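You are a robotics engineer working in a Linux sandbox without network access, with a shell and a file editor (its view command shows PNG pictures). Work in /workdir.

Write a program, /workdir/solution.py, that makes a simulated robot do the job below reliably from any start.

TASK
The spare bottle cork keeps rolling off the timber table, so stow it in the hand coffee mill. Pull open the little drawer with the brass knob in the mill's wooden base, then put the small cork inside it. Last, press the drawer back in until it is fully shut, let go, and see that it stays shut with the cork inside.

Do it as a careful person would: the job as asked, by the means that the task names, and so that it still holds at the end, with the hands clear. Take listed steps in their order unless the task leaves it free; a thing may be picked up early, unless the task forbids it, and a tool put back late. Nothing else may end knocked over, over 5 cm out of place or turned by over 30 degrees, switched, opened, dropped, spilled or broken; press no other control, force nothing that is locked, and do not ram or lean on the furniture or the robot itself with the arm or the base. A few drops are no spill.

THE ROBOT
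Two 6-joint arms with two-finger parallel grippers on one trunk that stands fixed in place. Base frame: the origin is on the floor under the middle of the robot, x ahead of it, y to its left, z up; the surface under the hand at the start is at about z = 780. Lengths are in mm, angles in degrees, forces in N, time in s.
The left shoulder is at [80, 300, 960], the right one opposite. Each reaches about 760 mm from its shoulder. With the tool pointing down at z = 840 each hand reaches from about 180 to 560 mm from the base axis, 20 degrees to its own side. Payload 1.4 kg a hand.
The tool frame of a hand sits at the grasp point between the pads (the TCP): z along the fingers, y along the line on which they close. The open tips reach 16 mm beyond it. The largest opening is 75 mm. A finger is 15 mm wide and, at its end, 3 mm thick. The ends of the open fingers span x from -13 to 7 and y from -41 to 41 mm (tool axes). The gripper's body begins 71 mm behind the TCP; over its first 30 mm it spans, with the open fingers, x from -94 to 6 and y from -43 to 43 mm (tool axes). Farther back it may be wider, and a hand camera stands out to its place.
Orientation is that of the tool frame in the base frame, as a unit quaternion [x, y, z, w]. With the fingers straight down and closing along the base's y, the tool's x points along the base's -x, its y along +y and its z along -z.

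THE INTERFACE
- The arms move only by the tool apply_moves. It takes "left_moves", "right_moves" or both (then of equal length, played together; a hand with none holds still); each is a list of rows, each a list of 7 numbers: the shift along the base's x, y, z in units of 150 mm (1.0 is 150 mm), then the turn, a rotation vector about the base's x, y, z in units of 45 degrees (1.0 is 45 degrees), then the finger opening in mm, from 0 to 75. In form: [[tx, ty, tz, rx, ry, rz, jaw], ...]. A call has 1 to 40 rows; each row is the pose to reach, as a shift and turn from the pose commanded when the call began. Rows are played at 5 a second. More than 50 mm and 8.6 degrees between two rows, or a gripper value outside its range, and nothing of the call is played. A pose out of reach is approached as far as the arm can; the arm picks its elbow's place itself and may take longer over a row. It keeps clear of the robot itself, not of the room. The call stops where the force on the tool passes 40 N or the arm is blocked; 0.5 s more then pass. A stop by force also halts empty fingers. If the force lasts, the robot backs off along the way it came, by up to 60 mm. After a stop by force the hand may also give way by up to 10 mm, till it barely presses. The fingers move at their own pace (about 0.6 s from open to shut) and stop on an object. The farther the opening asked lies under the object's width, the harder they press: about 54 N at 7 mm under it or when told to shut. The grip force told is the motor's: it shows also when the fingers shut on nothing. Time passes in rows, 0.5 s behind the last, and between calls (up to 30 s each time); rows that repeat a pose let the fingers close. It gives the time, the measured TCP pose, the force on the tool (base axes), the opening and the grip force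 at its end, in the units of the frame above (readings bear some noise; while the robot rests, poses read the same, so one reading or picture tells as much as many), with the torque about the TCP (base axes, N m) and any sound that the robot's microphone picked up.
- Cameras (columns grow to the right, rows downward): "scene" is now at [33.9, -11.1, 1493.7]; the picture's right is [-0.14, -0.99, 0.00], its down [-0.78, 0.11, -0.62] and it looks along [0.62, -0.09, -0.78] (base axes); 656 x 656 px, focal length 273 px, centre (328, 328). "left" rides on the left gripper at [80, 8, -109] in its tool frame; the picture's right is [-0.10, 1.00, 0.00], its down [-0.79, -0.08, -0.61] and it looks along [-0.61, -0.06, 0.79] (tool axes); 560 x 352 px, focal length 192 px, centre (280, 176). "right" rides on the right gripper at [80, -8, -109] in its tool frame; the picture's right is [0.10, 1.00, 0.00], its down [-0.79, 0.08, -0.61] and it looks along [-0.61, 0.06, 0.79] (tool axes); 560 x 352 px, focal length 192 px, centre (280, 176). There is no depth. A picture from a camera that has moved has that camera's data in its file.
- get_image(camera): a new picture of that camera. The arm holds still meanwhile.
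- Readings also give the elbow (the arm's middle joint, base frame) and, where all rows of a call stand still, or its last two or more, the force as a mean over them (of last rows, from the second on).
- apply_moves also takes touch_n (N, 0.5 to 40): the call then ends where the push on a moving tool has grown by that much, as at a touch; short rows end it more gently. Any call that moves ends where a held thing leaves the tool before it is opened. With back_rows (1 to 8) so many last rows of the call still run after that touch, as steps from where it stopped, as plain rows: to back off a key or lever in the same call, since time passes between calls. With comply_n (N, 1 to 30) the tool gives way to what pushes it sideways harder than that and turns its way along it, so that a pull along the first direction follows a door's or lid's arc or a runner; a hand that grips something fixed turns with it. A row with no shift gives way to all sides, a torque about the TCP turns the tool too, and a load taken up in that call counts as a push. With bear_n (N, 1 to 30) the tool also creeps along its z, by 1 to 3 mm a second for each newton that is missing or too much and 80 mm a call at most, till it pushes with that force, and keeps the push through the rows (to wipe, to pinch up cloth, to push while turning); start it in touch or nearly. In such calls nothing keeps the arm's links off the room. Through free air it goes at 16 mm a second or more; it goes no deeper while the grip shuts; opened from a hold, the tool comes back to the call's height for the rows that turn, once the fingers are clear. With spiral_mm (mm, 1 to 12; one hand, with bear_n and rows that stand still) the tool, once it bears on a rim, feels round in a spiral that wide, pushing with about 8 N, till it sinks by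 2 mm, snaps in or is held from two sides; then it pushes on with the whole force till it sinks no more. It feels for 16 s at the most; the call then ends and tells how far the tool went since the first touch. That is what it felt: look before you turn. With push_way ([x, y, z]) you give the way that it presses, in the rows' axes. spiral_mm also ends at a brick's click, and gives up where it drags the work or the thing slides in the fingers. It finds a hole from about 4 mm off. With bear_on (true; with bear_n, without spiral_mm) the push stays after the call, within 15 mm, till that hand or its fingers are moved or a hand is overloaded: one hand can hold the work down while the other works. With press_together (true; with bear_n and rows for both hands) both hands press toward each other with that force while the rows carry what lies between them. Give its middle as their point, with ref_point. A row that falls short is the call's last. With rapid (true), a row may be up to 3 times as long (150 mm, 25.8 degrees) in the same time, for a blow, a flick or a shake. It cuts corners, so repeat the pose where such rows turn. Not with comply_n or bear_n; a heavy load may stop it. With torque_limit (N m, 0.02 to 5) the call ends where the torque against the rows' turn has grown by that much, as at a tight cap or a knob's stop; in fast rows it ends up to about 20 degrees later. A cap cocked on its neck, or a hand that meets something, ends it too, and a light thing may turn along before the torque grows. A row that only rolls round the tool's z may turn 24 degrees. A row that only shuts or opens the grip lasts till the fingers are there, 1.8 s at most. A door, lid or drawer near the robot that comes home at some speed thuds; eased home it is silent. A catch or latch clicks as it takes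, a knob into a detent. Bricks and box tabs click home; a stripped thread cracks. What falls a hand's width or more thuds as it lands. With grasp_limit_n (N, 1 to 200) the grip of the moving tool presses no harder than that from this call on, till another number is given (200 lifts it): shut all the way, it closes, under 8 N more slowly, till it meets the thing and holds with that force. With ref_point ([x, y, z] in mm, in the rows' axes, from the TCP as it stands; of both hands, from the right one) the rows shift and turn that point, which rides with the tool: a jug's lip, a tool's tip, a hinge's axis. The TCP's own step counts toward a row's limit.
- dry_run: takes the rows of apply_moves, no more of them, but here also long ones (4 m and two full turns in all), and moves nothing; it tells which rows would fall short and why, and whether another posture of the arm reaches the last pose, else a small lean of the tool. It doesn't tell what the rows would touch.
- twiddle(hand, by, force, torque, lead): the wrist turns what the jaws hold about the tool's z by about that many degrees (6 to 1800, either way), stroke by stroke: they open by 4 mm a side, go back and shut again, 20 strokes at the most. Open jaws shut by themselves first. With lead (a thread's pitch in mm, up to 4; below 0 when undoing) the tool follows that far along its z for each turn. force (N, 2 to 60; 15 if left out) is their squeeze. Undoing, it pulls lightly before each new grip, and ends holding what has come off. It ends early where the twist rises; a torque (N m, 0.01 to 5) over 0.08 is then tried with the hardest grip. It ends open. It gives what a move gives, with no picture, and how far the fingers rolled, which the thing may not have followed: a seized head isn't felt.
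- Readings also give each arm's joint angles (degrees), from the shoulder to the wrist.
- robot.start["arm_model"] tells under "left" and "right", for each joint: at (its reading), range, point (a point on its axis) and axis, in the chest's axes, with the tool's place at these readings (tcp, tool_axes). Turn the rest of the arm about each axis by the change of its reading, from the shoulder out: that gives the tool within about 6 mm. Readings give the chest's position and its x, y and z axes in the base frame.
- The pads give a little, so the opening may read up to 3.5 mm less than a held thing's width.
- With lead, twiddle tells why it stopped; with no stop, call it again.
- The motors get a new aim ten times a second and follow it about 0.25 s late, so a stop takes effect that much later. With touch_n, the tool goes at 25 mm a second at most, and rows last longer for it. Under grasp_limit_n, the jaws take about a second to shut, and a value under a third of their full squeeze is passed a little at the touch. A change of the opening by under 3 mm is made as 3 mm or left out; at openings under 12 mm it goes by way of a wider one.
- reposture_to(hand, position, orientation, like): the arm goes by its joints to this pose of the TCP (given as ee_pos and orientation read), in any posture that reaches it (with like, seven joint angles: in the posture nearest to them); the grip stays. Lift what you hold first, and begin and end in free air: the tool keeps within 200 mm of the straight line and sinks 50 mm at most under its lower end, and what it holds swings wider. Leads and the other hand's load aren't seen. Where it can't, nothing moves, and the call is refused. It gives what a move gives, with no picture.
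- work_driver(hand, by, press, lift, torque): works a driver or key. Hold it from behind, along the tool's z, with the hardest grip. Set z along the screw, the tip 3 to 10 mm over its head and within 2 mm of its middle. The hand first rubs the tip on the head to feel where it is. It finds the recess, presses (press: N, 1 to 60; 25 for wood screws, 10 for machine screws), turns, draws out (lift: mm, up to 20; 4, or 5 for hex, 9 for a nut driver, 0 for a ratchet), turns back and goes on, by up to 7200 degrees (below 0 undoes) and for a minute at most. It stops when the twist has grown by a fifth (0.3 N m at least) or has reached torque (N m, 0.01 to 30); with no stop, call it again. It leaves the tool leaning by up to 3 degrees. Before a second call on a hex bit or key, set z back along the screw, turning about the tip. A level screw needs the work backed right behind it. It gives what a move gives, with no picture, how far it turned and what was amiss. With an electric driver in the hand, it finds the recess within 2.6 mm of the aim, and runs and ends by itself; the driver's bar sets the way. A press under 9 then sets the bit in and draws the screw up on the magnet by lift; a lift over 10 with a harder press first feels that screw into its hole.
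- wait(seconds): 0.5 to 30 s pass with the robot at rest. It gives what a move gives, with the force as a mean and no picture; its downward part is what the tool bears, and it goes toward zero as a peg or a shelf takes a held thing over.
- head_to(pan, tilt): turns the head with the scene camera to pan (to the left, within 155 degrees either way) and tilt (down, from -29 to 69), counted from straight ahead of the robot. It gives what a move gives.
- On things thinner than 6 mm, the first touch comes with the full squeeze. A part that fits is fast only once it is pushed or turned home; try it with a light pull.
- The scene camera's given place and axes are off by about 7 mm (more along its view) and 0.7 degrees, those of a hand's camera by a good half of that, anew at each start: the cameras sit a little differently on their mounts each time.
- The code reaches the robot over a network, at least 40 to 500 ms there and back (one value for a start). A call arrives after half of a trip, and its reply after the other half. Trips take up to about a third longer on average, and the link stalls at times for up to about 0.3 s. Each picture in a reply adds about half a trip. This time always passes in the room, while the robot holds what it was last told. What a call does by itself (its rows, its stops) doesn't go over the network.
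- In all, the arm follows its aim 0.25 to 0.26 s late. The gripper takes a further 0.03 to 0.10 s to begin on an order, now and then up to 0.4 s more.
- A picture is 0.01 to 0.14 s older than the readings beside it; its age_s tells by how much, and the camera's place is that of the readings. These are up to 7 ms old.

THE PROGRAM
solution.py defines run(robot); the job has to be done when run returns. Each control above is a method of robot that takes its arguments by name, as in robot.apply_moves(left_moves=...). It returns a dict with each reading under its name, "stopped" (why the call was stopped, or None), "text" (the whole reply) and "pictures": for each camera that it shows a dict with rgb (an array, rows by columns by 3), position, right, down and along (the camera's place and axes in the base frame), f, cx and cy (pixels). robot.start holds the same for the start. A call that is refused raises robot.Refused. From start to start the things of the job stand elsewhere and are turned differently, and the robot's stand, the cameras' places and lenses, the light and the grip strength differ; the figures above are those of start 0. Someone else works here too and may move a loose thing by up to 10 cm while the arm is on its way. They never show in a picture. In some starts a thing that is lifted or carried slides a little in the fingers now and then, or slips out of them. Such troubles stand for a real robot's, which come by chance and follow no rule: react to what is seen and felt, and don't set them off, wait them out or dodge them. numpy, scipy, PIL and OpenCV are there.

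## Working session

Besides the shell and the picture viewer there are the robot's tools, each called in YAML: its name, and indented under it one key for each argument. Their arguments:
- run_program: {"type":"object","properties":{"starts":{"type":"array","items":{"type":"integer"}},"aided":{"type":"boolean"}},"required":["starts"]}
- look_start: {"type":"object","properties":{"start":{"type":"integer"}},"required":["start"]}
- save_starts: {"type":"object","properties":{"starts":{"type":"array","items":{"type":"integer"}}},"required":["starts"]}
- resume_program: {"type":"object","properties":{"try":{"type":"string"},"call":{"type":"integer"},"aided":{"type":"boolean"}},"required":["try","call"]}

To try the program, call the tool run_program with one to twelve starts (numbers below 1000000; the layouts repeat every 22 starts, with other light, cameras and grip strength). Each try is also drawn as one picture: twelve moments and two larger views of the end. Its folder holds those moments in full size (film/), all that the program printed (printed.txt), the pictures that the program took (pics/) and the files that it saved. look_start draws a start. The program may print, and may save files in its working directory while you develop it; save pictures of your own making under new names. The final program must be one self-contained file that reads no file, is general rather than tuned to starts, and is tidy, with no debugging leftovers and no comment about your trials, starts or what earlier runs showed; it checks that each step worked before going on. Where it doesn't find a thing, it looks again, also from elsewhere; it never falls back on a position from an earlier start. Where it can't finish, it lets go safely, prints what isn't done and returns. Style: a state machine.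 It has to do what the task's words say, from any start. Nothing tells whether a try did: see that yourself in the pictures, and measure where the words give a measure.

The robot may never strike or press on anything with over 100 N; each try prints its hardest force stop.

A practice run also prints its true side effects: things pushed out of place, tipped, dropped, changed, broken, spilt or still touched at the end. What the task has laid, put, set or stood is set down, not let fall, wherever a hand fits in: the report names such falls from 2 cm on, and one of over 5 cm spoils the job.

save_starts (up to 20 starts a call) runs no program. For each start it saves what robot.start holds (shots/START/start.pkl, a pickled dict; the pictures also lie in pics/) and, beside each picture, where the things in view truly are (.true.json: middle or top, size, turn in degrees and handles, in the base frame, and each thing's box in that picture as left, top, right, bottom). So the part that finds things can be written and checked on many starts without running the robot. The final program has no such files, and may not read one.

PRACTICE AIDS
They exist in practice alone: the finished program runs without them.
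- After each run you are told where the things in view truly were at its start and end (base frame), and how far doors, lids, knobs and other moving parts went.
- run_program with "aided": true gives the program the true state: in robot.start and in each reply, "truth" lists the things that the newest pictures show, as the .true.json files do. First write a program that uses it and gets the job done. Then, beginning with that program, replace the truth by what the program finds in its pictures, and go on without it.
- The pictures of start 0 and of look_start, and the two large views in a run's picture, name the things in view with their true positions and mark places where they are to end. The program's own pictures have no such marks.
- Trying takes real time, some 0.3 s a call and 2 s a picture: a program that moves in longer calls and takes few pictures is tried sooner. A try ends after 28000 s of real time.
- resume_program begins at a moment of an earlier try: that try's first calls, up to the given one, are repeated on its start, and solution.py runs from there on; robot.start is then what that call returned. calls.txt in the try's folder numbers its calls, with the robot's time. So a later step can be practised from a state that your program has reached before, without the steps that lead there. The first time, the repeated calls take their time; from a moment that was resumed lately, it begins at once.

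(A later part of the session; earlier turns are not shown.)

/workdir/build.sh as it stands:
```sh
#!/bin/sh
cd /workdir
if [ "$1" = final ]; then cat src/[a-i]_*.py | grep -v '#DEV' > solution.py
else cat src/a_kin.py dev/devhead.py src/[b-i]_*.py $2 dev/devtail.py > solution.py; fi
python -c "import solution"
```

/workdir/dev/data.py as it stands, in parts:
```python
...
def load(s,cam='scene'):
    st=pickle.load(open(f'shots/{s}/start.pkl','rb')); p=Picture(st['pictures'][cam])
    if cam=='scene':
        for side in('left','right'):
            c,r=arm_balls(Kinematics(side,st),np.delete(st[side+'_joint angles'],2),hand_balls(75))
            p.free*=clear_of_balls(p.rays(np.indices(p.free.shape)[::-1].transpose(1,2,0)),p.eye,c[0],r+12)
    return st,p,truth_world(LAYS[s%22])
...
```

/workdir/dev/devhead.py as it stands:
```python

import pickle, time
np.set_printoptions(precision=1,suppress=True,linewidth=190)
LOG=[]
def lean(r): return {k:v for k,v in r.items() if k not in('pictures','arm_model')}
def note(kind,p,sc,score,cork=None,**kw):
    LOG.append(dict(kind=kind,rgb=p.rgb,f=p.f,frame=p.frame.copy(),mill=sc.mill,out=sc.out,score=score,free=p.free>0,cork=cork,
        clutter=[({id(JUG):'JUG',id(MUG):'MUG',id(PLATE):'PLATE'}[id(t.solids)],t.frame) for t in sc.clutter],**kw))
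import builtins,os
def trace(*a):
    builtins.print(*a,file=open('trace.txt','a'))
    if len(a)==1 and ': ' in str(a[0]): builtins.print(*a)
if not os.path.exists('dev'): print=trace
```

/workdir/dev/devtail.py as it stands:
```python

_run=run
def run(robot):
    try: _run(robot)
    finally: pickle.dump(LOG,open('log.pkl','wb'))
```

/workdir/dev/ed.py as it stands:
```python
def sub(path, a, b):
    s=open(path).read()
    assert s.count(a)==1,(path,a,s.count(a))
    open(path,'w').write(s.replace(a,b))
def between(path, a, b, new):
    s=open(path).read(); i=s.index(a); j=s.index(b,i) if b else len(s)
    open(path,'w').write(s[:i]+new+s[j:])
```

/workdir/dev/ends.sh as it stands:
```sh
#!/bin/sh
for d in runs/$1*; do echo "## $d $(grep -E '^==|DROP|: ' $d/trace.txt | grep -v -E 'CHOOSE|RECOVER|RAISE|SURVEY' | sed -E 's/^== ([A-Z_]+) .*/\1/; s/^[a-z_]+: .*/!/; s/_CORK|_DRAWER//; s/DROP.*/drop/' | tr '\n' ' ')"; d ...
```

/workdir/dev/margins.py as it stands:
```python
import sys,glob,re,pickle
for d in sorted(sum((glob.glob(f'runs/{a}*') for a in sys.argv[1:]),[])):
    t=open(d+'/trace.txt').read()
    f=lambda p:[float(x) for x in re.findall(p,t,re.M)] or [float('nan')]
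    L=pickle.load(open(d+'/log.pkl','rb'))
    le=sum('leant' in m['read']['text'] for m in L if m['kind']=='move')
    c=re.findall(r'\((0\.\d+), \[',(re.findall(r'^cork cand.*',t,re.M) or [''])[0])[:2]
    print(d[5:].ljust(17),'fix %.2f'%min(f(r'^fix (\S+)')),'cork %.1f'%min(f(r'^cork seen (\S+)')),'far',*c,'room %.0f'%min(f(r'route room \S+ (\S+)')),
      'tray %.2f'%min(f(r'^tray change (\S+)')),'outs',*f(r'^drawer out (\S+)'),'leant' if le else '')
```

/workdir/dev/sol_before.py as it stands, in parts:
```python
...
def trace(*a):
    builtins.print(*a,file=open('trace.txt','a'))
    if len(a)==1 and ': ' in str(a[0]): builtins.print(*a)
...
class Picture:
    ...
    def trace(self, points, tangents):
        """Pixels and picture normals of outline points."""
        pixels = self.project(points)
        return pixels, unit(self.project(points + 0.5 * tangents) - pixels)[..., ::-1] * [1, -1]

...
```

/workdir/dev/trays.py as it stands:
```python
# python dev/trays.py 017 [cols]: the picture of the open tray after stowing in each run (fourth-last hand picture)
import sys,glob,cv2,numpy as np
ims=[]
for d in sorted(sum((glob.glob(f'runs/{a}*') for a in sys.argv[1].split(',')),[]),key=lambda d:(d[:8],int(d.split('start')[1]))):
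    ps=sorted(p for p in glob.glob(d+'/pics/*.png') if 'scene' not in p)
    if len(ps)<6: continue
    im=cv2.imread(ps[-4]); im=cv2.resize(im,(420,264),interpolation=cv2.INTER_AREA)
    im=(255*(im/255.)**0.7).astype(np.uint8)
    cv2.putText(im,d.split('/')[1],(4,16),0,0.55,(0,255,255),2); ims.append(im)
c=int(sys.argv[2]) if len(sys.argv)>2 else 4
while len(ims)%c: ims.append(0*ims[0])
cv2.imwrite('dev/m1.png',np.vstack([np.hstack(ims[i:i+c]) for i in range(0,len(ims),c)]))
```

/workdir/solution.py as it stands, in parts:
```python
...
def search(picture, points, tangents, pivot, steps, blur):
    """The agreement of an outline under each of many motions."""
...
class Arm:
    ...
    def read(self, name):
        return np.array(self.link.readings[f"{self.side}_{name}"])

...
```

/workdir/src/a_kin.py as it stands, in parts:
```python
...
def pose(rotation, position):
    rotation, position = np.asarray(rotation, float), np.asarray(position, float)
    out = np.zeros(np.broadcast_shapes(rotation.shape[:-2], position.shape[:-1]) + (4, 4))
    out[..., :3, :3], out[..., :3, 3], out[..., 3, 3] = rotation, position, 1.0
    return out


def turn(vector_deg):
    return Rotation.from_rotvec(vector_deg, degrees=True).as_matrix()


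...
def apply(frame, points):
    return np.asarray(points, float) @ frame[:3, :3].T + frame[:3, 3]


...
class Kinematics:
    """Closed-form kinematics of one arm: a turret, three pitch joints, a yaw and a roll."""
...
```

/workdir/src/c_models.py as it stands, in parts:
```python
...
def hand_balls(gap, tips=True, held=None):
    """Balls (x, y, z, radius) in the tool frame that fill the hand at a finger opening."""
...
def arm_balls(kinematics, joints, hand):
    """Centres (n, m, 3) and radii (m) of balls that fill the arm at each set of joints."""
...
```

```bash
cd /workdir && dev/ends.sh 022; python dev/margins.py 022; python dev/trays.py 022 3; for r in runs/022*; do echo $r $(grep 'drawer out' $r/trace.txt | awk '{printf "%s ", $3}'); done
```

```text
## runs/022_start300024 SIGHT OPEN CHECK_OPEN SIGHT PICK STOW LOOK_IN SHUT CHECK_SHUT RETIRE 
## runs/022_start300025 SIGHT OPEN CHECK_OPEN SIGHT PICK STOW LOOK_IN SHUT CHECK_SHUT RETIRE 
## runs/022_start300026 SIGHT PICK SET_DOWN SIGHT OPEN CHECK_OPEN SIGHT PICK STOW LOOK_IN SHUT CHECK_SHUT RETIRE 
## runs/022_start300046 SIGHT OPEN CHECK_OPEN SIGHT PICK STOW LOOK_IN SHUT CHECK_SHUT RETIRE 
## runs/022_start54 SIGHT OPEN CHECK_OPEN SIGHT PICK STOW LOOK_IN SHUT CHECK_SHUT RETIRE 
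## runs/022_start786862 SIGHT OPEN CHECK_OPEN SIGHT PICK STOW LOOK_IN SHUT CHECK_SHUT RETIRE 
022_start300024   fix 0.51 cork 2.4 far 0.64 0.25 room 19 tray 0.87 outs 0.5 0.5 83.0 83.75 0.0 0.0 
022_start300025   fix 0.50 cork 6.9 far 0.74 0.24 room 13 tray 1.06 outs -0.75 0.25 82.0 83.25 0.0 0.0 
022_start300026   fix 0.49 cork 7.2 far 0.62 0.21 room 19 tray 0.99 outs -0.75 0.25 82.0 81.75 0.75 -0.75 
022_start300046   fix 0.50 cork 3.7 far 0.63 0.22 room 21 tray 0.80 outs -0.25 0.75 81.75 83.0 0.25 1.0 
022_start54       fix 0.51 cork 6.8 far 0.65 0.2 room 22 tray 1.02 outs -0.5 -0.75 84.0 83.75 0.0 0.0 
022_start786862   fix 0.45 cork 5.6 far 0.68 0.26 room 22 tray 0.72 outs 0.0 0.0 85.0 80.75 0.5 0.0 
runs/022_start300024 0.5 0.5 83.0 83.75 0.0 0.0
runs/022_start300025 -0.75 0.25 82.0 83.25 0.0 0.0
runs/022_start300026 -0.75 0.25 82.0 81.75 0.75 -0.75
runs/022_start300046 -0.25 0.75 81.75 83.0 0.25 1.0
runs/022_start54 -0.5 -0.75 84.0 83.75 0.0 0.0
runs/022_start786862 0.0 0.0 85.0 80.75 0.5 0.0
```

View /workdir/dev/m1.png

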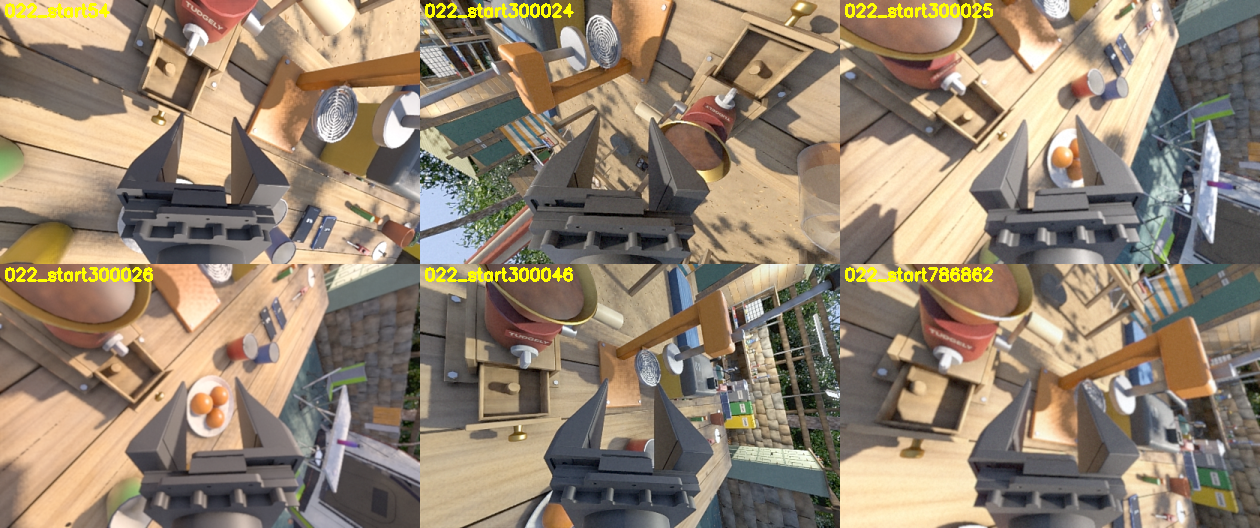

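```bash
cd /workdir && ./build.sh final && wc solution.py && awk 'length>120' solution.py; grep -n -E 'DEV|open\(|truth|LOG|note\(|time\.|pickle|imwrite|#' solution.py; python -m pyflakes solution.py 2>&1 | head; python - <<'E'
import ast,re,collections
src=open('solution.py').read()
t=ast.parse(src)
names=set()
for n in ast.walk(t):
    if isinstance(n,(ast.FunctionDef,ast.ClassDef)): names.add(n.name)
    elif isinstance(n,ast.Name) and isinstance(n.ctx,ast.Store): names.add(n.id)
    elif isinstance(n,ast.Attribute) and isinstance(n.ctx,ast.Store): names.add(n.attr)
    elif isinstance(n,ast.arg): names.add(n.arg)
print([n for n in sorted(names) if len(re.findall(r'\b'+n+r'\b',src))<2])
# unused locals/args
for f in ast.walk(t):
    if isinstance(f,ast.FunctionDef):
        st={n.id for n in ast.walk(f) if isinstance(n,ast.Name) and isinstance(n.ctx,ast.Store)}|{a.arg for a in f.args.args}
        ld={n.id for n in ast.walk(f) if isinstance(n,ast.Name) and isinstance(n.ctx,ast.Load)}
        u=st-ld-{'_','self'}
        if u: print(f.name,u)
E
```

```text
 1661  9827 83667 solution.py
1298:    # Looking with the head
1365:    # Looking with a hand
1463:    # States
1544:    def check_open(self):
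python3.13: No module named pyflakes
['at_height', 'check_open', 'check_shut', 'choose', 'give_up', 'look_in_drawer', 'open_drawer', 'pick_cork', 'raise_arms', 'recover', 'retire', 'seek_cork', 'set_cork_down', 'sight_cork', 'stow_cork']
```

```bash
cd /workdir && python - <<'E'
import sys; sys.path.insert(0,'dev')
from ed import *
between('src/d_vis.py','    def at_height','    def trace','')
E
./build.sh dev; cat dev/devtail.py; cat dev/resid.py | head -30; python - <<'E'
import json,glob,numpy as np
seen={}
for d in sorted(glob.glob('/workdir/shots/*')):
    try: s=int(d.split('/')[-1])
    except: continue
    things={}
    for f in glob.glob(d+'/**/*.true.json',recursive=True):
        j=json.load(open(f))
        for t in (j if isinstance(j,list) else j.get('things',[])):
            things[t['name']]=t
    seen.setdefault(s%22,{}).update(things)
for k in sorted(seen):
    print(k,{n:(t.get('middle'),t.get('size')) for n,t in seen[k].items() if 'press' in n or n=='coffee mill drawer'})
E
```

```text
_run=run
def run(robot):
    try: _run(robot)
    finally: pickle.dump(LOG,open('log.pkl','wb'))
import glob,re,sys,numpy as np
out=[]
for d in sorted(glob.glob('runs/'+sys.argv[1])):
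    ls=open(d+'/trace.txt').read().split('\n'); st=''
    for a,b in zip(ls,ls[1:]):
        if a.startswith('=='): st=a.split()[1]
        if 'line err' in a and 'line err' not in b:
            v=np.array(a.split('[')[1][:-1].split(),float)
            out.append((round(float(np.linalg.norm(v[:3])),1),d[5:],st,v[:3].tolist()))
print(len(out)); [print(o) for o in sorted(out)[-6:]]
0 {'coffee mill drawer': (None, [84.0, 90.0])}
1 {'coffee mill drawer': (None, [84.0, 90.0])}
2 {'coffee mill drawer': (None, None)}
3 {'coffee mill drawer': (None, [84.0, 90.0])}
4 {'coffee mill drawer': (None, [84.0, 90.0])}
5 {'coffee mill drawer': (None, [84.0, 90.0])}
6 {'coffee mill drawer': (None, [84.0, 90.0])}
7 {'coffee mill drawer': (None, None)}
8 {'coffee mill drawer': (None, [84.0, 90.0])}
9 {'coffee mill drawer': (None, None)}
10 {'coffee mill drawer': (None, None)}
11 {'coffee mill drawer': (None, None)}
12 {'coffee mill drawer': (None, [84.0, 90.0])}
13 {'coffee mill drawer': (None, [84.0, 90.0])}
14 {'coffee mill drawer': (None, [84.0, 90.0])}
15 {'coffee mill drawer': (None, None)}
16 {'coffee mill drawer': (None, None)}
17 {'coffee mill drawer': (None, [84.0, 90.0])}
18 {'coffee mill drawer': (None, [84.0, 90.0])}
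19 {'coffee mill drawer': (None, None)}
20 {'coffee mill drawer': (None, [84.0, 90.0])}
21 {'coffee mill drawer': (None, None)}
```

```bash
cd /workdir && cat > dev/press.py <<'E'
import sys,glob,pickle,re,numpy as np,os,builtins
sys.path.insert(0,'/workdir')
src=''.join(l for f in sorted(glob.glob('/workdir/src/[a-i]_*.py')) for l in open(f) if '#DEV' not in l)
exec(src)
st=pickle.load(open('/workdir/shots/25/start.pkl','rb'))
K={s:Kinematics(s,st) for s in('left','right')}
for d in sorted(glob.glob('/workdir/runs/0[12][0-9]_*')):
    if not os.path.exists(d+'/log.pkl'): continue
    m=[l for l in open(d+'/trace.txt') if l.startswith('mill [')]
    if not m: continue
    v=np.array(re.findall(r'-?\d+\.\d*',m[-1]),float)
    mill=pose(turn(v[3:6]),v[:3]); inv=np.linalg.inv(mill)
    best=(-999,)
    for e in pickle.load(open(d+'/log.pkl','rb')):
        if e['kind']!='move': continue
        (c,),r=arm_balls(K[e['side']],e['joints'],hand_balls(55))
        p=apply(inv,c); ok=(p[:,0]<330)&(p[:,2]-r<520)
        if ok.any():
            i=np.argmax(np.where(ok,p[:,1]+r,-999)); best=max(best,(round(p[i,1]+r[i]),*p[i].round().tolist()))
    print(d.split('/')[-1],int(d.split('start')[-1])%22,best,apply(inv,[0,0,780]).round())
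E
python dev/press.py | sort -t'(' -k2 -n | tail -15
```

```text
Traceback (most recent call last):
  File "/workdir/dev/press.py", line 9, in <module>
    m=[l for l in open(d+'/trace.txt') if l.startswith('mill [')]
                  ~~~~^^^^^^^^^^^^^^^^
FileNotFoundError: [Errno 2] No such file or directory: '/workdir/runs/010_start0/trace.txt'
```

```bash
cd /workdir && sed -i "s#os.path.exists(d+'/log.pkl')#(os.path.exists(d+'/log.pkl') and os.path.exists(d+'/trace.txt'))#" dev/press.py && python dev/press.py | sort -t'(' -k2 -n | tail -22
```

```text
020_start999013 15 (62, 102.0, 49.0, 152.0) [ 258. -610.    0.]
017_start50 6 (65, 73.0, 62.0, 322.0) [ 270. -629.    0.]
014_start16 16 (67, 175.0, 54.0, 117.0) [ 324. -580.    0.]
015_start14 14 (70, 81.0, 67.0, 316.0) [ 228. -616.    0.]
012_start14 14 (73, 86.0, 70.0, 316.0) [ 223. -618.    0.]
019_start40016 20 (78, 106.0, 75.0, 286.0) [ 273. -629.    0.]
018_start60 16 (80, 93.0, 77.0, 322.0) [ 300. -578.    0.]
019_start10007 19 (84, 55.0, 81.0, 330.0) [ 299. -554.    0.]
013_start46 2 (99, 232.0, 96.0, 159.0) [ 247. -578.    0.]
022_start300046 10 (103, 239.0, 90.0, 284.0) [ 292. -674.    0.]
019_start900008 10 (109, 129.0, 106.0, 311.0) [ 309. -695.    0.]
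012_start10 10 (128, 214.0, 91.0, 325.0) [ 286. -681.    0.]
017_start54 10 (141, 114.0, 138.0, 296.0) [ 299. -685.    0.]
022_start54 10 (146, 275.0, 109.0, 324.0) [ 297. -685.    0.]
019_start1000 10 (153, 211.0, 140.0, 257.0) [ 306. -701.    0.]
021_start786862 10 (159, 254.0, 122.0, 305.0) [ 294. -692.    0.]
022_start786862 10 (163, 278.0, 126.0, 318.0) [ 295. -692.    0.]
022_start300024 10 (164, 171.0, 127.0, 312.0) [ 293. -668.    0.]
020_start54 10 (171, 256.0, 134.0, 326.0) [ 299. -685.    0.]
014_start32 10 (177, 303.0, 140.0, 319.0) [ 317. -683.    0.]
015_start10 10 (221, 329.0, 208.0, 231.0) [ 286. -682.    0.]
016_start10 10 (240, 234.0, 227.0, 189.0) [ 284. -683.    0.]
```

View /workdir/runs/022_start300046/film.png

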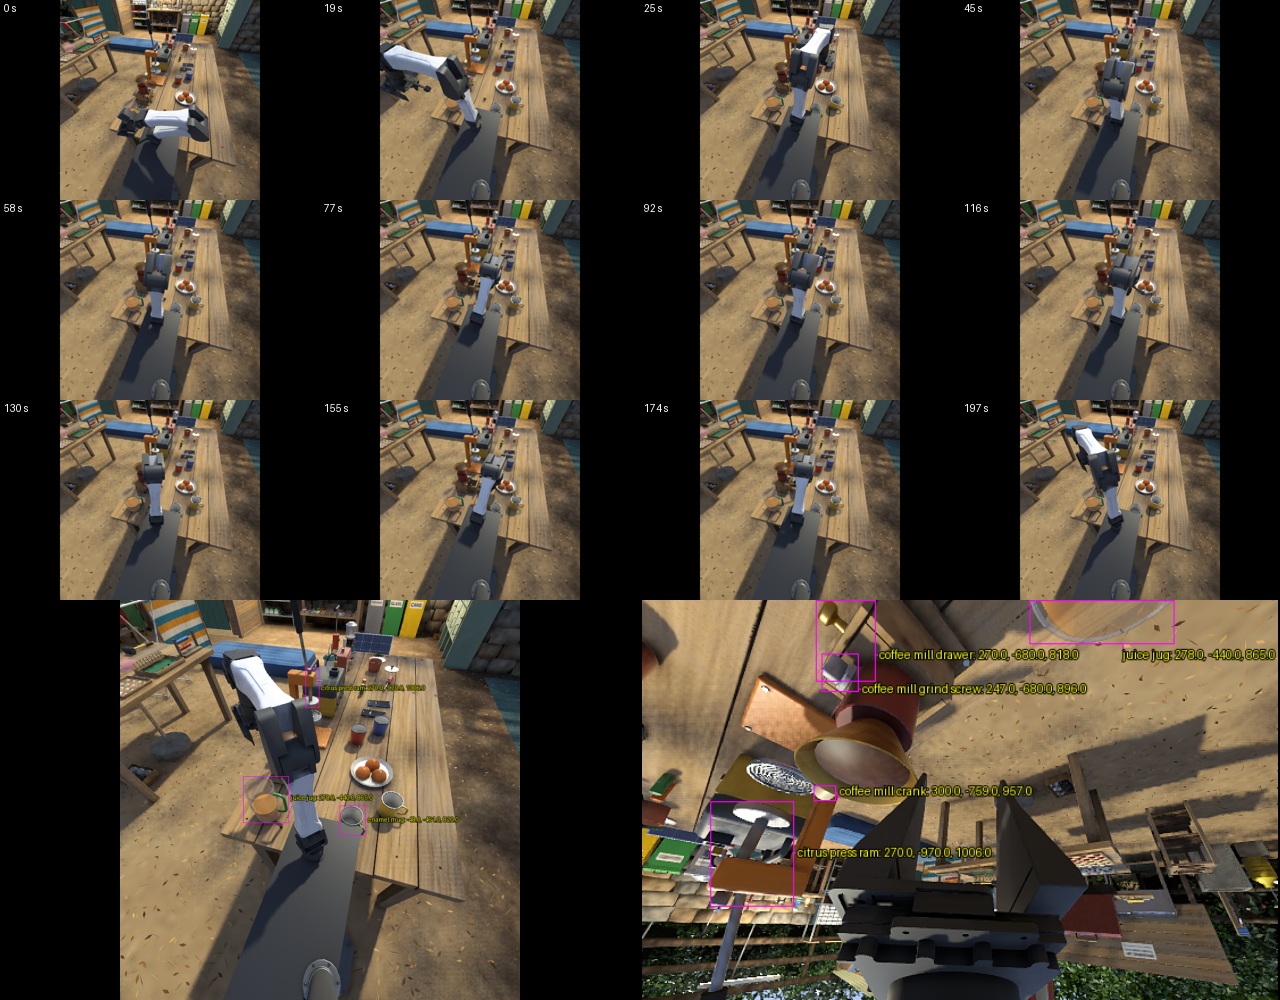

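```bash
cd /workdir && ./build.sh final && cp solution.py final_v1.py && grep -c DEV solution.py; md5sum solution.py; python - <<'E'
import numpy as np,os,re
used={int(re.search(r'start(\d+)',d).group(1)) for d in os.listdir('runs')}|{int(d) for d in os.listdir('shots') if d.isdigit()}
r=np.random.default_rng(77)
for rep in range(3):
    out=[]
    for k in r.permutation(22):
        s=int(r.integers(20,45000))*22+int(k)
        assert s not in used
        out.append(s)
    print(out[:11]);print(out[11:])
E
```

```text
0
d373c6b44f9e6ce405eec7f61e46f42f  solution.py
[356519, 667937, 862149, 447856, 968359, 202861, 700238, 141219, 159648, 41275, 869780]
[181990, 160649, 454018, 336284, 256686, 349962, 329050, 384553, 631551, 115212, 543587]
[964529, 801960, 205758, 634864, 624963, 106279, 82687, 735351, 460644, 971445, 160087]
[654458, 758930, 17444, 106396, 308870, 440270, 266899, 70733, 363462, 467411, 246275]
[681930, 36973, 915904, 669425, 366594, 427625, 987049, 941703, 528552, 926572, 46887]
[749588, 810604, 774643, 213153, 677207, 151249, 750338, 780708, 302226, 904273, 947946]
```

run_program:
  starts: [356519,667937,862149,447856,968359,202861,700238,141219,159648,41275,869780]

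```text
start 356519: the program ran to its end; ended at 200 s after 88 calls; force stops 0; side effects: none; picture: runs/023_start356519/film.png
truly, at the start (base frame, mm): coffee mill drawer middle [630.0, 120.0, 818.0], slid to 0.0 (shut 0.0, open 85.0); cork middle [510.0, -73.0, 795.0], turned 131.0 degrees; coffee mill drawer top [630.0, 142.0, 798.0], turned 0.0 degrees; enamel mug middle [411.0, -252.0, 820.0], turned -126.0 degrees; juice jug middle [390.0, 128.0, 865.0], turned 90.0 degrees; enamel mug middle [526.0, -395.0, 820.0], turned -104.0 degrees; coffee mill grind screw middle [630.0, 97.0, 896.0], turned to -0.0 degrees (shut 0.0, open 120.0); orange half middle [708.0, -327.0, 804.0], turned 0.0 degrees; orange half middle [708.0, -251.0, 804.0], turned 0.0 degrees; enamel plate middle [730.0, -289.0, 789.0], turned 0.0 degrees; coffee mill crank middle [709.0, 150.0, 957.0], turned to -0.0 degrees (shut 0.0, open 360.0); orange half middle [774.0, -289.0, 804.0], turned 0.0 degrees
truly, at the end (base frame, mm): coffee mill drawer middle [630.0, 120.0, 818.0], slid to -0.0 (shut 0.0, open 85.0); cork middle [650.0, 163.0, 813.0], turned 96.0 degrees; enamel mug middle [526.0, -395.0, 820.0], turned -104.0 degrees; enamel mug middle [411.0, -252.0, 820.0], turned -126.0 degrees
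truly, parts that move: coffee mill drawer slides from 0 (shut) to 85 (open) mm: 0 at the start, 0 to 85 on the way, -0 at the end; coffee mill grind screw turns from 0 (shut) to 120 (open) degrees: -0 at the start, -0 to -0 on the way, -0 at the end; coffee mill crank turns from 0 (shut) to 360 (open) degrees: -0 at the start, -0 to -0 on the way, -0 at the end; citrus press ram slides from 0 (shut) to 60 (open) mm: -0 at the start, -0 to -0 on the way, -0 at the end

start 667937: the program ran to its end; ended at 214 s after 90 calls; force stops 0; side effects: none; picture: runs/023_start667937/film.png
truly, at the start (base frame, mm): coffee mill drawer middle [630.0, 220.0, 818.0], slid to 0.0 (shut 0.0, open 85.0); cork middle [531.0, 62.0, 795.0], turned -16.0 degrees; coffee mill drawer top [630.0, 242.0, 798.0], turned 0.0 degrees; enamel mug middle [526.0, -297.0, 820.0], turned -104.0 degrees; enamel mug middle [411.0, -154.0, 820.0], turned -126.0 degrees; juice jug middle [390.0, 228.0, 865.0], turned 90.0 degrees; orange half middle [708.0, -229.0, 804.0], turned 0.0 degrees; coffee mill grind screw middle [630.0, 197.0, 896.0], turned to -0.0 degrees (shut 0.0, open 120.0); orange half middle [708.0, -153.0, 804.0], turned 0.0 degrees; enamel plate middle [730.0, -191.0, 789.0], turned 0.0 degrees; coffee mill crank middle [709.0, 250.0, 957.0], turned to -0.0 degrees (shut 0.0, open 360.0); orange half middle [774.0, -191.0, 804.0], turned 0.0 degrees
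truly, at the end (base frame, mm): coffee mill drawer middle [630.0, 220.0, 818.0], slid to 0.0 (shut 0.0, open 85.0); juice jug middle [390.0, 228.0, 865.0], turned 90.0 degrees; enamel mug middle [526.0, -297.0, 820.0], turned -104.0 degrees
truly, parts that move: coffee mill drawer slides from 0 (shut) to 85 (open) mm: 0 at the start, 0 to 85 on the way, 0 at the end; coffee mill grind screw turns from 0 (shut) to 120 (open) degrees: -0 at the start, -0 to -0 on the way, -0 at the end; coffee mill crank turns from 0 (shut) to 360 (open) degrees: -0 at the start, -0 to -0 on the way, -0 at the end; citrus press ram slides from 0 (shut) to 60 (open) mm: -0 at the start, -0 to -0 on the way, -0 at the end; citrus press lever turns from 0 (shut) to 100 (open) degrees: -0 at the start, -0 to -0 on the way, -0 at the end

start 862149: the program ran to its end; ended at 209 s after 86 calls; force stops 0; side effects: none; picture: runs/023_start862149/film.png
truly, at the start (base frame, mm): coffee mill drawer middle [630.0, 220.0, 818.0], slid to 0.0 (shut 0.0, open 85.0); cork middle [418.0, -53.0, 795.0], turned 108.0 degrees; coffee mill drawer top [630.0, 242.0, 798.0], turned 0.0 degrees; enamel mug middle [526.0, -295.0, 820.0], turned -104.0 degrees; juice jug middle [390.0, 228.0, 865.0], turned 90.0 degrees; enamel mug middle [411.0, -152.0, 820.0], turned -126.0 degrees; coffee mill grind screw middle [630.0, 197.0, 896.0], turned to -0.0 degrees (shut 0.0, open 120.0); orange half middle [708.0, -227.0, 804.0], turned 0.0 degrees; orange half middle [708.0, -151.0, 804.0], turned 0.0 degrees; enamel plate middle [730.0, -189.0, 789.0], turned 0.0 degrees; coffee mill crank middle [709.0, 250.0, 957.0], turned to -0.0 degrees (shut 0.0, open 360.0);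 orange half middle [774.0, -189.0, 804.0], turned 0.0 degrees
truly, at the end (base frame, mm): coffee mill drawer middle [630.0, 220.0, 818.0], slid to 0.0 (shut 0.0, open 85.0); juice jug middle [390.0, 228.0, 865.0], turned 90.0 degrees; enamel mug middle [526.0, -295.0, 820.0], turned -104.0 degrees
truly, parts that move: coffee mill drawer slides from 0 (shut) to 85 (open) mm: 0 at the start, 0 to 85 on the way, 0 at the end; coffee mill grind screw turns from 0 (shut) to 120 (open) degrees: -0 at the start, -0 to -0 on the way, -0 at the end; coffee mill crank turns from 0 (shut) to 360 (open) degrees: -0 at the start, -0 to -0 on the way, -0 at the end; citrus press ram slides from 0 (shut) to 60 (open) mm: -0 at the start, -0 to -0 on the way, -0 at the end; citrus press lever turns from 0 (shut) to 100 (open) degrees: -0 at the start, -0 to -0 on the way, -0 at the end

start 447856: the program ran to its end; ended at 200 s after 84 calls; force stops 0; side effects: none; picture: runs/023_start447856/film.png
truly, at the start (base frame, mm): coffee mill drawer middle [580.0, 220.0, 818.0], slid to 0.0 (shut 0.0, open 85.0); cork middle [439.0, 74.0, 795.0], turned -66.0 degrees; juice jug middle [340.0, 227.0, 865.0], turned 90.0 degrees; enamel mug middle [476.0, -287.0, 820.0], turned -104.0 degrees; enamel mug middle [361.0, -144.0, 820.0], turned -126.0 degrees; coffee mill grind screw middle [580.0, 197.0, 896.0], turned to -0.0 degrees (shut 0.0, open 120.0); coffee mill crank middle [659.0, 250.0, 957.0], turned to -0.0 degrees (shut 0.0, open 360.0); orange half middle [658.0, -219.0, 804.0], turned 0.0 degrees; orange half middle [658.0, -143.0, 804.0], turned 0.0 degrees; enamel plate middle [680.0, -181.0, 789.0], turned 0.0 degrees; orange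 half middle [724.0, -181.0, 804.0], turned 0.0 degrees
truly, at the end (base frame, mm): coffee mill drawer middle [580.0, 220.0, 818.0], slid to 0.0 (shut 0.0, open 85.0); juice jug middle [340.0, 227.0, 865.0], turned 90.0 degrees; enamel mug middle [476.0, -287.0, 820.0], turned -104.0 degrees
truly, parts that move: coffee mill drawer slides from 0 (shut) to 85 (open) mm: 0 at the start, 0 to 85 on the way, 0 at the end; coffee mill grind screw turns from 0 (shut) to 120 (open) degrees: -0 at the start, -0 to -0 on the way, -0 at the end; coffee mill crank turns from 0 (shut) to 360 (open) degrees: -0 at the start, -0 to -0 on the way, -0 at the end; citrus press ram slides from 0 (shut) to 60 (open) mm: -0 at the start, -0 to -0 on the way, -0 at the end; citrus press lever turns from 0 (shut) to 100 (open) degrees: -0 at the start, -0 to -0 on the way, -0 at the end

start 968359: the program ran to its end; ended at 229 s after 88 calls; force stops 0; side effects: none; picture: runs/023_start968359/film.png
truly, at the start (base frame, mm): coffee mill drawer middle [630.0, 220.0, 818.0], slid to 0.0 (shut 0.0, open 85.0); cork middle [516.0, 137.0, 795.0], turned 3.0 degrees; coffee mill drawer top [630.0, 242.0, 798.0], turned 0.0 degrees; juice jug middle [390.0, 228.0, 865.0], turned 90.0 degrees; enamel mug middle [526.0, -191.0, 820.0], turned -104.0 degrees; enamel mug middle [411.0, -48.0, 820.0], turned -126.0 degrees; coffee mill grind screw middle [630.0, 197.0, 896.0], turned to -0.0 degrees (shut 0.0, open 120.0); orange half middle [708.0, -123.0, 804.0], turned 0.0 degrees; coffee mill crank middle [709.0, 250.0, 957.0], turned to -0.0 degrees (shut 0.0, open 360.0); enamel plate middle [730.0, -85.0, 789.0], turned 0.0 degrees; orange half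 middle [708.0, -47.0, 804.0], turned 0.0 degrees; orange half middle [774.0, -85.0, 804.0], turned 0.0 degrees
truly, at the end (base frame, mm): coffee mill drawer middle [630.0, 220.0, 818.0], slid to 0.0 (shut 0.0, open 85.0); juice jug middle [390.0, 228.0, 865.0], turned 90.0 degrees
truly, parts that move: coffee mill drawer slides from 0 (shut) to 85 (open) mm: 0 at the start, 0 to 85 on the way, 0 at the end; coffee mill grind screw turns from 0 (shut) to 120 (open) degrees: -0 at the start, -0 to -0 on the way, -0 at the end; coffee mill crank turns from 0 (shut) to 360 (open) degrees: -0 at the start, -0 to -0 on the way, -0 at the end; citrus press ram slides from 0 (shut) to 60 (open) mm: -0 at the start, -0 to -0 on the way, -0 at the end; citrus press lever turns from 0 (shut) to 100 (open) degrees: -0 at the start, -0 to -0 on the way, -0 at the end

start 202861: the program ran to its end; ended at 184 s after 88 calls; force stops 0; side effects: none; picture: runs/023_start202861/film.png
truly, at the start (base frame, mm): coffee mill drawer middle [630.0, 270.0, 818.0], slid to 0.0 (shut 0.0, open 85.0); cork middle [469.0, 131.0, 795.0], turned -136.0 degrees; enamel mug middle [526.0, -232.0, 820.0], turned -104.0 degrees; enamel mug middle [411.0, -89.0, 820.0], turned -126.0 degrees; juice jug middle [390.0, 278.0, 865.0], turned 90.0 degrees; orange half middle [708.0, -164.0, 804.0], turned 0.0 degrees; orange half middle [708.0, -88.0, 804.0], turned 0.0 degrees; enamel plate middle [730.0, -126.0, 789.0], turned 0.0 degrees; orange half middle [774.0, -126.0, 804.0], turned 0.0 degrees
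truly, at the end (base frame, mm): coffee mill drawer middle [630.0, 270.0, 818.0], slid to 0.0 (shut 0.0, open 85.0); juice jug middle [390.0, 278.0, 865.0], turned 90.0 degrees
truly, parts that move: coffee mill drawer slides from 0 (shut) to 85 (open) mm: 0 at the start, 0 to 83.1 on the way, 0 at the end; coffee mill grind screw turns from 0 (shut) to 120 (open) degrees: -0 at the start, -0 to -0 on the way, -0 at the end; coffee mill crank turns from 0 (shut) to 360 (open) degrees: -0 at the start, -0 to -0 on the way, -0 at the end; citrus press ram slides from 0 (shut) to 60 (open) mm: -0 at the start, -0 to -0 on the way, -0 at the end; citrus press lever turns from 0 (shut) to 100 (open) degrees: -0 at the start, -0 to -0 on the way, -0 at the end

start 700238: the program ran to its end; ended at 230 s after 89 calls; force stops 0; side effects: none; picture: runs/023_start700238/film.png
truly, at the start (base frame, mm): coffee mill drawer middle [630.0, 120.0, 818.0], slid to 0.0 (shut 0.0, open 85.0); cork middle [471.0, 43.0, 795.0], turned -64.0 degrees; coffee mill drawer top [630.0, 142.0, 798.0], turned 0.0 degrees; enamel mug middle [451.0, -226.0, 820.0], turned -104.0 degrees; juice jug middle [390.0, 128.0, 865.0], turned 90.0 degrees; enamel mug middle [336.0, -83.0, 820.0], turned -126.0 degrees; orange half middle [633.0, -158.0, 804.0], turned 0.0 degrees; coffee mill grind screw middle [630.0, 97.0, 896.0], turned to -0.0 degrees (shut 0.0, open 120.0); enamel plate middle [655.0, -120.0, 789.0], turned 0.0 degrees; orange half middle [633.0, -82.0, 804.0], turned 0.0 degrees; coffee mill crank middle [709.0, 150.0, 957.0], turned to -0.0 degrees (shut 0.0, open 360.0); orange half middle [699.0, -120.0, 804.0], turned 0.0 degrees
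truly, at the end (base frame, mm): coffee mill drawer middle [630.0, 120.0, 818.0], slid to -0.0 (shut 0.0, open 85.0); enamel mug middle [451.0, -226.0, 820.0], turned -104.0 degrees
truly, parts that move: coffee mill drawer slides from 0 (shut) to 85 (open) mm: 0 at the start, 0 to 85 on the way, -0 at the end; coffee mill grind screw turns from 0 (shut) to 120 (open) degrees: -0 at the start, -0 to -0 on the way, -0 at the end; coffee mill crank turns from 0 (shut) to 360 (open) degrees: -0 at the start, -0 to -0 on the way, -0 at the end; citrus press ram slides from 0 (shut) to 60 (open) mm: -0 at the start, -0 to -0 on the way, -0 at the end

start 141219: the program ran to its end; ended at 226 s after 101 calls; force stops 0; side effects: none; picture: runs/023_start141219/film.png
truly, at the start (base frame, mm): coffee mill drawer middle [580.0, 170.0, 818.0], slid to 0.0 (shut 0.0, open 85.0); cork middle [483.0, 71.0, 795.0], turned -107.0 degrees; coffee mill drawer top [580.0, 192.0, 798.0], turned 0.0 degrees; enamel mug middle [476.0, -273.0, 820.0], turned -104.0 degrees; juice jug middle [347.0, 175.0, 865.0], turned 78.0 degrees; enamel mug middle [361.0, -130.0, 820.0], turned -126.0 degrees; coffee mill grind screw middle [580.0, 147.0, 896.0], turned to -0.0 degrees (shut 0.0, open 120.0); coffee mill crank middle [659.0, 200.0, 957.0], turned to -0.0 degrees (shut 0.0, open 360.0); orange half middle [658.0, -205.0, 804.0], turned 0.0 degrees; orange half middle [658.0, -129.0, 804.0], turned 0.0 degrees; enamel plate middle [680.0, -167.0, 789.0], turned 0.0 degrees; orange half middle [724.0, -167.0, 804.0], turned 0.0 degrees
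truly, at the end (base frame, mm): coffee mill drawer middle [580.0, 170.0, 818.0], slid to -0.0 (shut 0.0, open 85.0); enamel mug middle [476.0, -273.0, 820.0], turned -104.0 degrees; juice jug middle [347.0, 175.0, 865.0], turned 78.0 degrees
truly, parts that move: coffee mill drawer slides from 0 (shut) to 85 (open) mm: 0 at the start, 0 to 81.2 on the way, -0 at the end; coffee mill grind screw turns from 0 (shut) to 120 (open) degrees: -0 at the start, -0 to -0 on the way, -0 at the end; coffee mill crank turns from 0 (shut) to 360 (open) degrees: -0 at the start, -0 to -0 on the way, -0 at the end; citrus press ram slides from 0 (shut) to 60 (open) mm: -0 at the start, -0 to -0 on the way, -0 at the end

start 159648: the program ran to its end; ended at 242 s after 100 calls; force stops 0; side effects: none; picture: runs/023_start159648/film.png
truly, at the start (base frame, mm): coffee mill drawer middle [580.0, 270.0, 818.0], slid to 0.0 (shut 0.0, open 85.0); cork middle [587.0, 109.0, 795.0], turned -128.0 degrees; juice jug middle [340.0, 278.0, 865.0], turned 90.0 degrees; coffee mill grind screw middle [580.0, 247.0, 896.0], turned to -0.0 degrees (shut 0.0, open 120.0); enamel mug middle [476.0, -146.0, 820.0], turned -104.0 degrees; coffee mill crank middle [659.0, 300.0, 957.0], turned to -0.0 degrees (shut 0.0, open 360.0); enamel mug middle [361.0, -3.0, 820.0], turned -126.0 degrees; orange half middle [658.0, -78.0, 804.0], turned 0.0 degrees; enamel plate middle [680.0, -40.0, 789.0], turned 0.0 degrees; orange half middle [658.0, -2.0, 804.0], turned 0.0 degrees; orange half middle [724.0, -40.0, 804.0], turned 0.0 degrees
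truly, at the end (base frame, mm): coffee mill drawer middle [580.0, 270.0, 818.0], slid to 0.0 (shut 0.0, open 85.0); juice jug middle [340.0, 278.0, 865.0], turned 90.0 degrees; coffee mill crank middle [659.0, 300.0, 957.0], turned to -0.0 degrees (shut 0.0, open 360.0); coffee mill grind screw middle [580.0, 247.0, 896.0], turned to -0.0 degrees (shut 0.0, open 120.0)
truly, parts that move: coffee mill drawer slides from 0 (shut) to 85 (open) mm: 0 at the start, 0 to 84.6 on the way, 0 at the end; coffee mill grind screw turns from 0 (shut) to 120 (open) degrees: -0 at the start, -0 to -0 on the way, -0 at the end; coffee mill crank turns from 0 (shut) to 360 (open) degrees: -0 at the start, -0 to -0 on the way, -0 at the end; citrus press ram slides from 0 (shut) to 60 (open) mm: -0 at the start, -0 to -0 on the way, -0 at the end; citrus press lever turns from 0 (shut) to 100 (open) degrees: -0 at the start, -0 to -0 on the way, -0 at the end

start 41275: the program ran to its end; ended at 264 s after 104 calls; force stops 0; side effects: none; picture: runs/023_start41275/film.png
truly, at the start (base frame, mm): coffee mill drawer middle [630.0, 220.0, 818.0], slid to 0.0 (shut 0.0, open 85.0); cork middle [587.0, -15.0, 795.0], turned 154.0 degrees; coffee mill drawer top [630.0, 242.0, 798.0], turned 0.0 degrees; juice jug middle [390.0, 228.0, 865.0], turned 90.0 degrees; enamel mug middle [526.0, -161.0, 820.0], turned -104.0 degrees; enamel mug middle [411.0, -18.0, 820.0], turned -126.0 degrees; coffee mill grind screw middle [630.0, 197.0, 896.0], turned to -0.0 degrees (shut 0.0, open 120.0); coffee mill crank middle [709.0, 250.0, 957.0], turned to -0.0 degrees (shut 0.0, open 360.0); orange half middle [708.0, -93.0, 804.0], turned 0.0 degrees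; enamel plate middle [730.0, -55.0, 789.0], turned 0.0 degrees; orange half middle [708.0, -17.0, 804.0], turned 0.0 degrees
truly, at the end (base frame, mm): coffee mill drawer middle [630.0, 220.0, 818.0], slid to -0.0 (shut 0.0, open 85.0); juice jug middle [390.0, 228.0, 865.0], turned 90.0 degrees
truly, parts that move: coffee mill drawer slides from 0 (shut) to 85 (open) mm: 0 at the start, 0 to 84.3 on the way, -0 at the end; coffee mill grind screw turns from 0 (shut) to 120 (open) degrees: -0 at the start, -0 to -0 on the way, -0 at the end; coffee mill crank turns from 0 (shut) to 360 (open) degrees: -0 at the start, -0 to -0 on the way, -0 at the end; citrus press ram slides from 0 (shut) to 60 (open) mm: -0 at the start, -0 to -0 on the way, -0 at the end; citrus press lever turns from 0 (shut) to 100 (open) degrees: -0 at the start, -0 to -0 on the way, -0 at the end

start 869780: the program ran to its end; ended at 204 s after 94 calls; force stops 0; side effects: none; picture: runs/023_start869780/film.png
truly, at the start (base frame, mm): coffee mill drawer middle [270.0, -680.0, 818.0], slid to 0.0 (shut 0.0, open 85.0); juice jug middle [278.0, -440.0, 865.0], turned 0.0 degrees; coffee mill grind screw middle [247.0, -680.0, 896.0], turned to -0.0 degrees (shut 0.0, open 120.0)
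truly, at the end (base frame, mm): coffee mill drawer middle [270.0, -680.0, 818.0], slid to -0.0 (shut 0.0, open 85.0); coffee mill grind screw middle [247.0, -680.0, 896.0], turned to -0.0 degrees (shut 0.0, open 120.0); coffee mill crank middle [300.0, -759.0, 957.0], turned to -0.0 degrees (shut 0.0, open 360.0); juice jug middle [278.0, -440.0, 865.0], turned 0.0 degrees; citrus press ram middle [270.0, -970.0, 1006.0], slid to -0.0 (shut 0.0, open 60.0); enamel mug middle [-48.0, -461.0, 820.0], turned 144.0 degrees
truly, parts that move: coffee mill drawer slides from 0 (shut) to 85 (open) mm: 0 at the start, 0 to 85 on the way, -0 at the end; coffee mill grind screw turns from 0 (shut) to 120 (open) degrees: -0 at the start, -0 to -0 on the way, -0 at the end; coffee mill crank turns from 0 (shut) to 360 (open) degrees: -0 at the start, -0 to -0 on the way, -0 at the end; citrus press ram slides from 0 (shut) to 60 (open) mm: -0 at the start, -0 to -0 on the way, -0 at the end; citrus press lever turns from 0 (shut) to 100 (open) degrees: -0 at the start, -0 to -0 on the way, -0 at the end
```

```bash
cd /workdir && wc -c runs/023*/printed.txt; cat runs/023*/printed.txt; python dev/trays.py 023 4
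```

```text
0 runs/023_start141219/printed.txt
0 runs/023_start159648/printed.txt
0 runs/023_start202861/printed.txt
0 runs/023_start356519/printed.txt
0 runs/023_start41275/printed.txt
0 runs/023_start447856/printed.txt
0 runs/023_start667937/printed.txt
0 runs/023_start700238/printed.txt
0 runs/023_start862149/printed.txt
0 runs/023_start869780/printed.txt
0 runs/023_start968359/printed.txt
0 total
```

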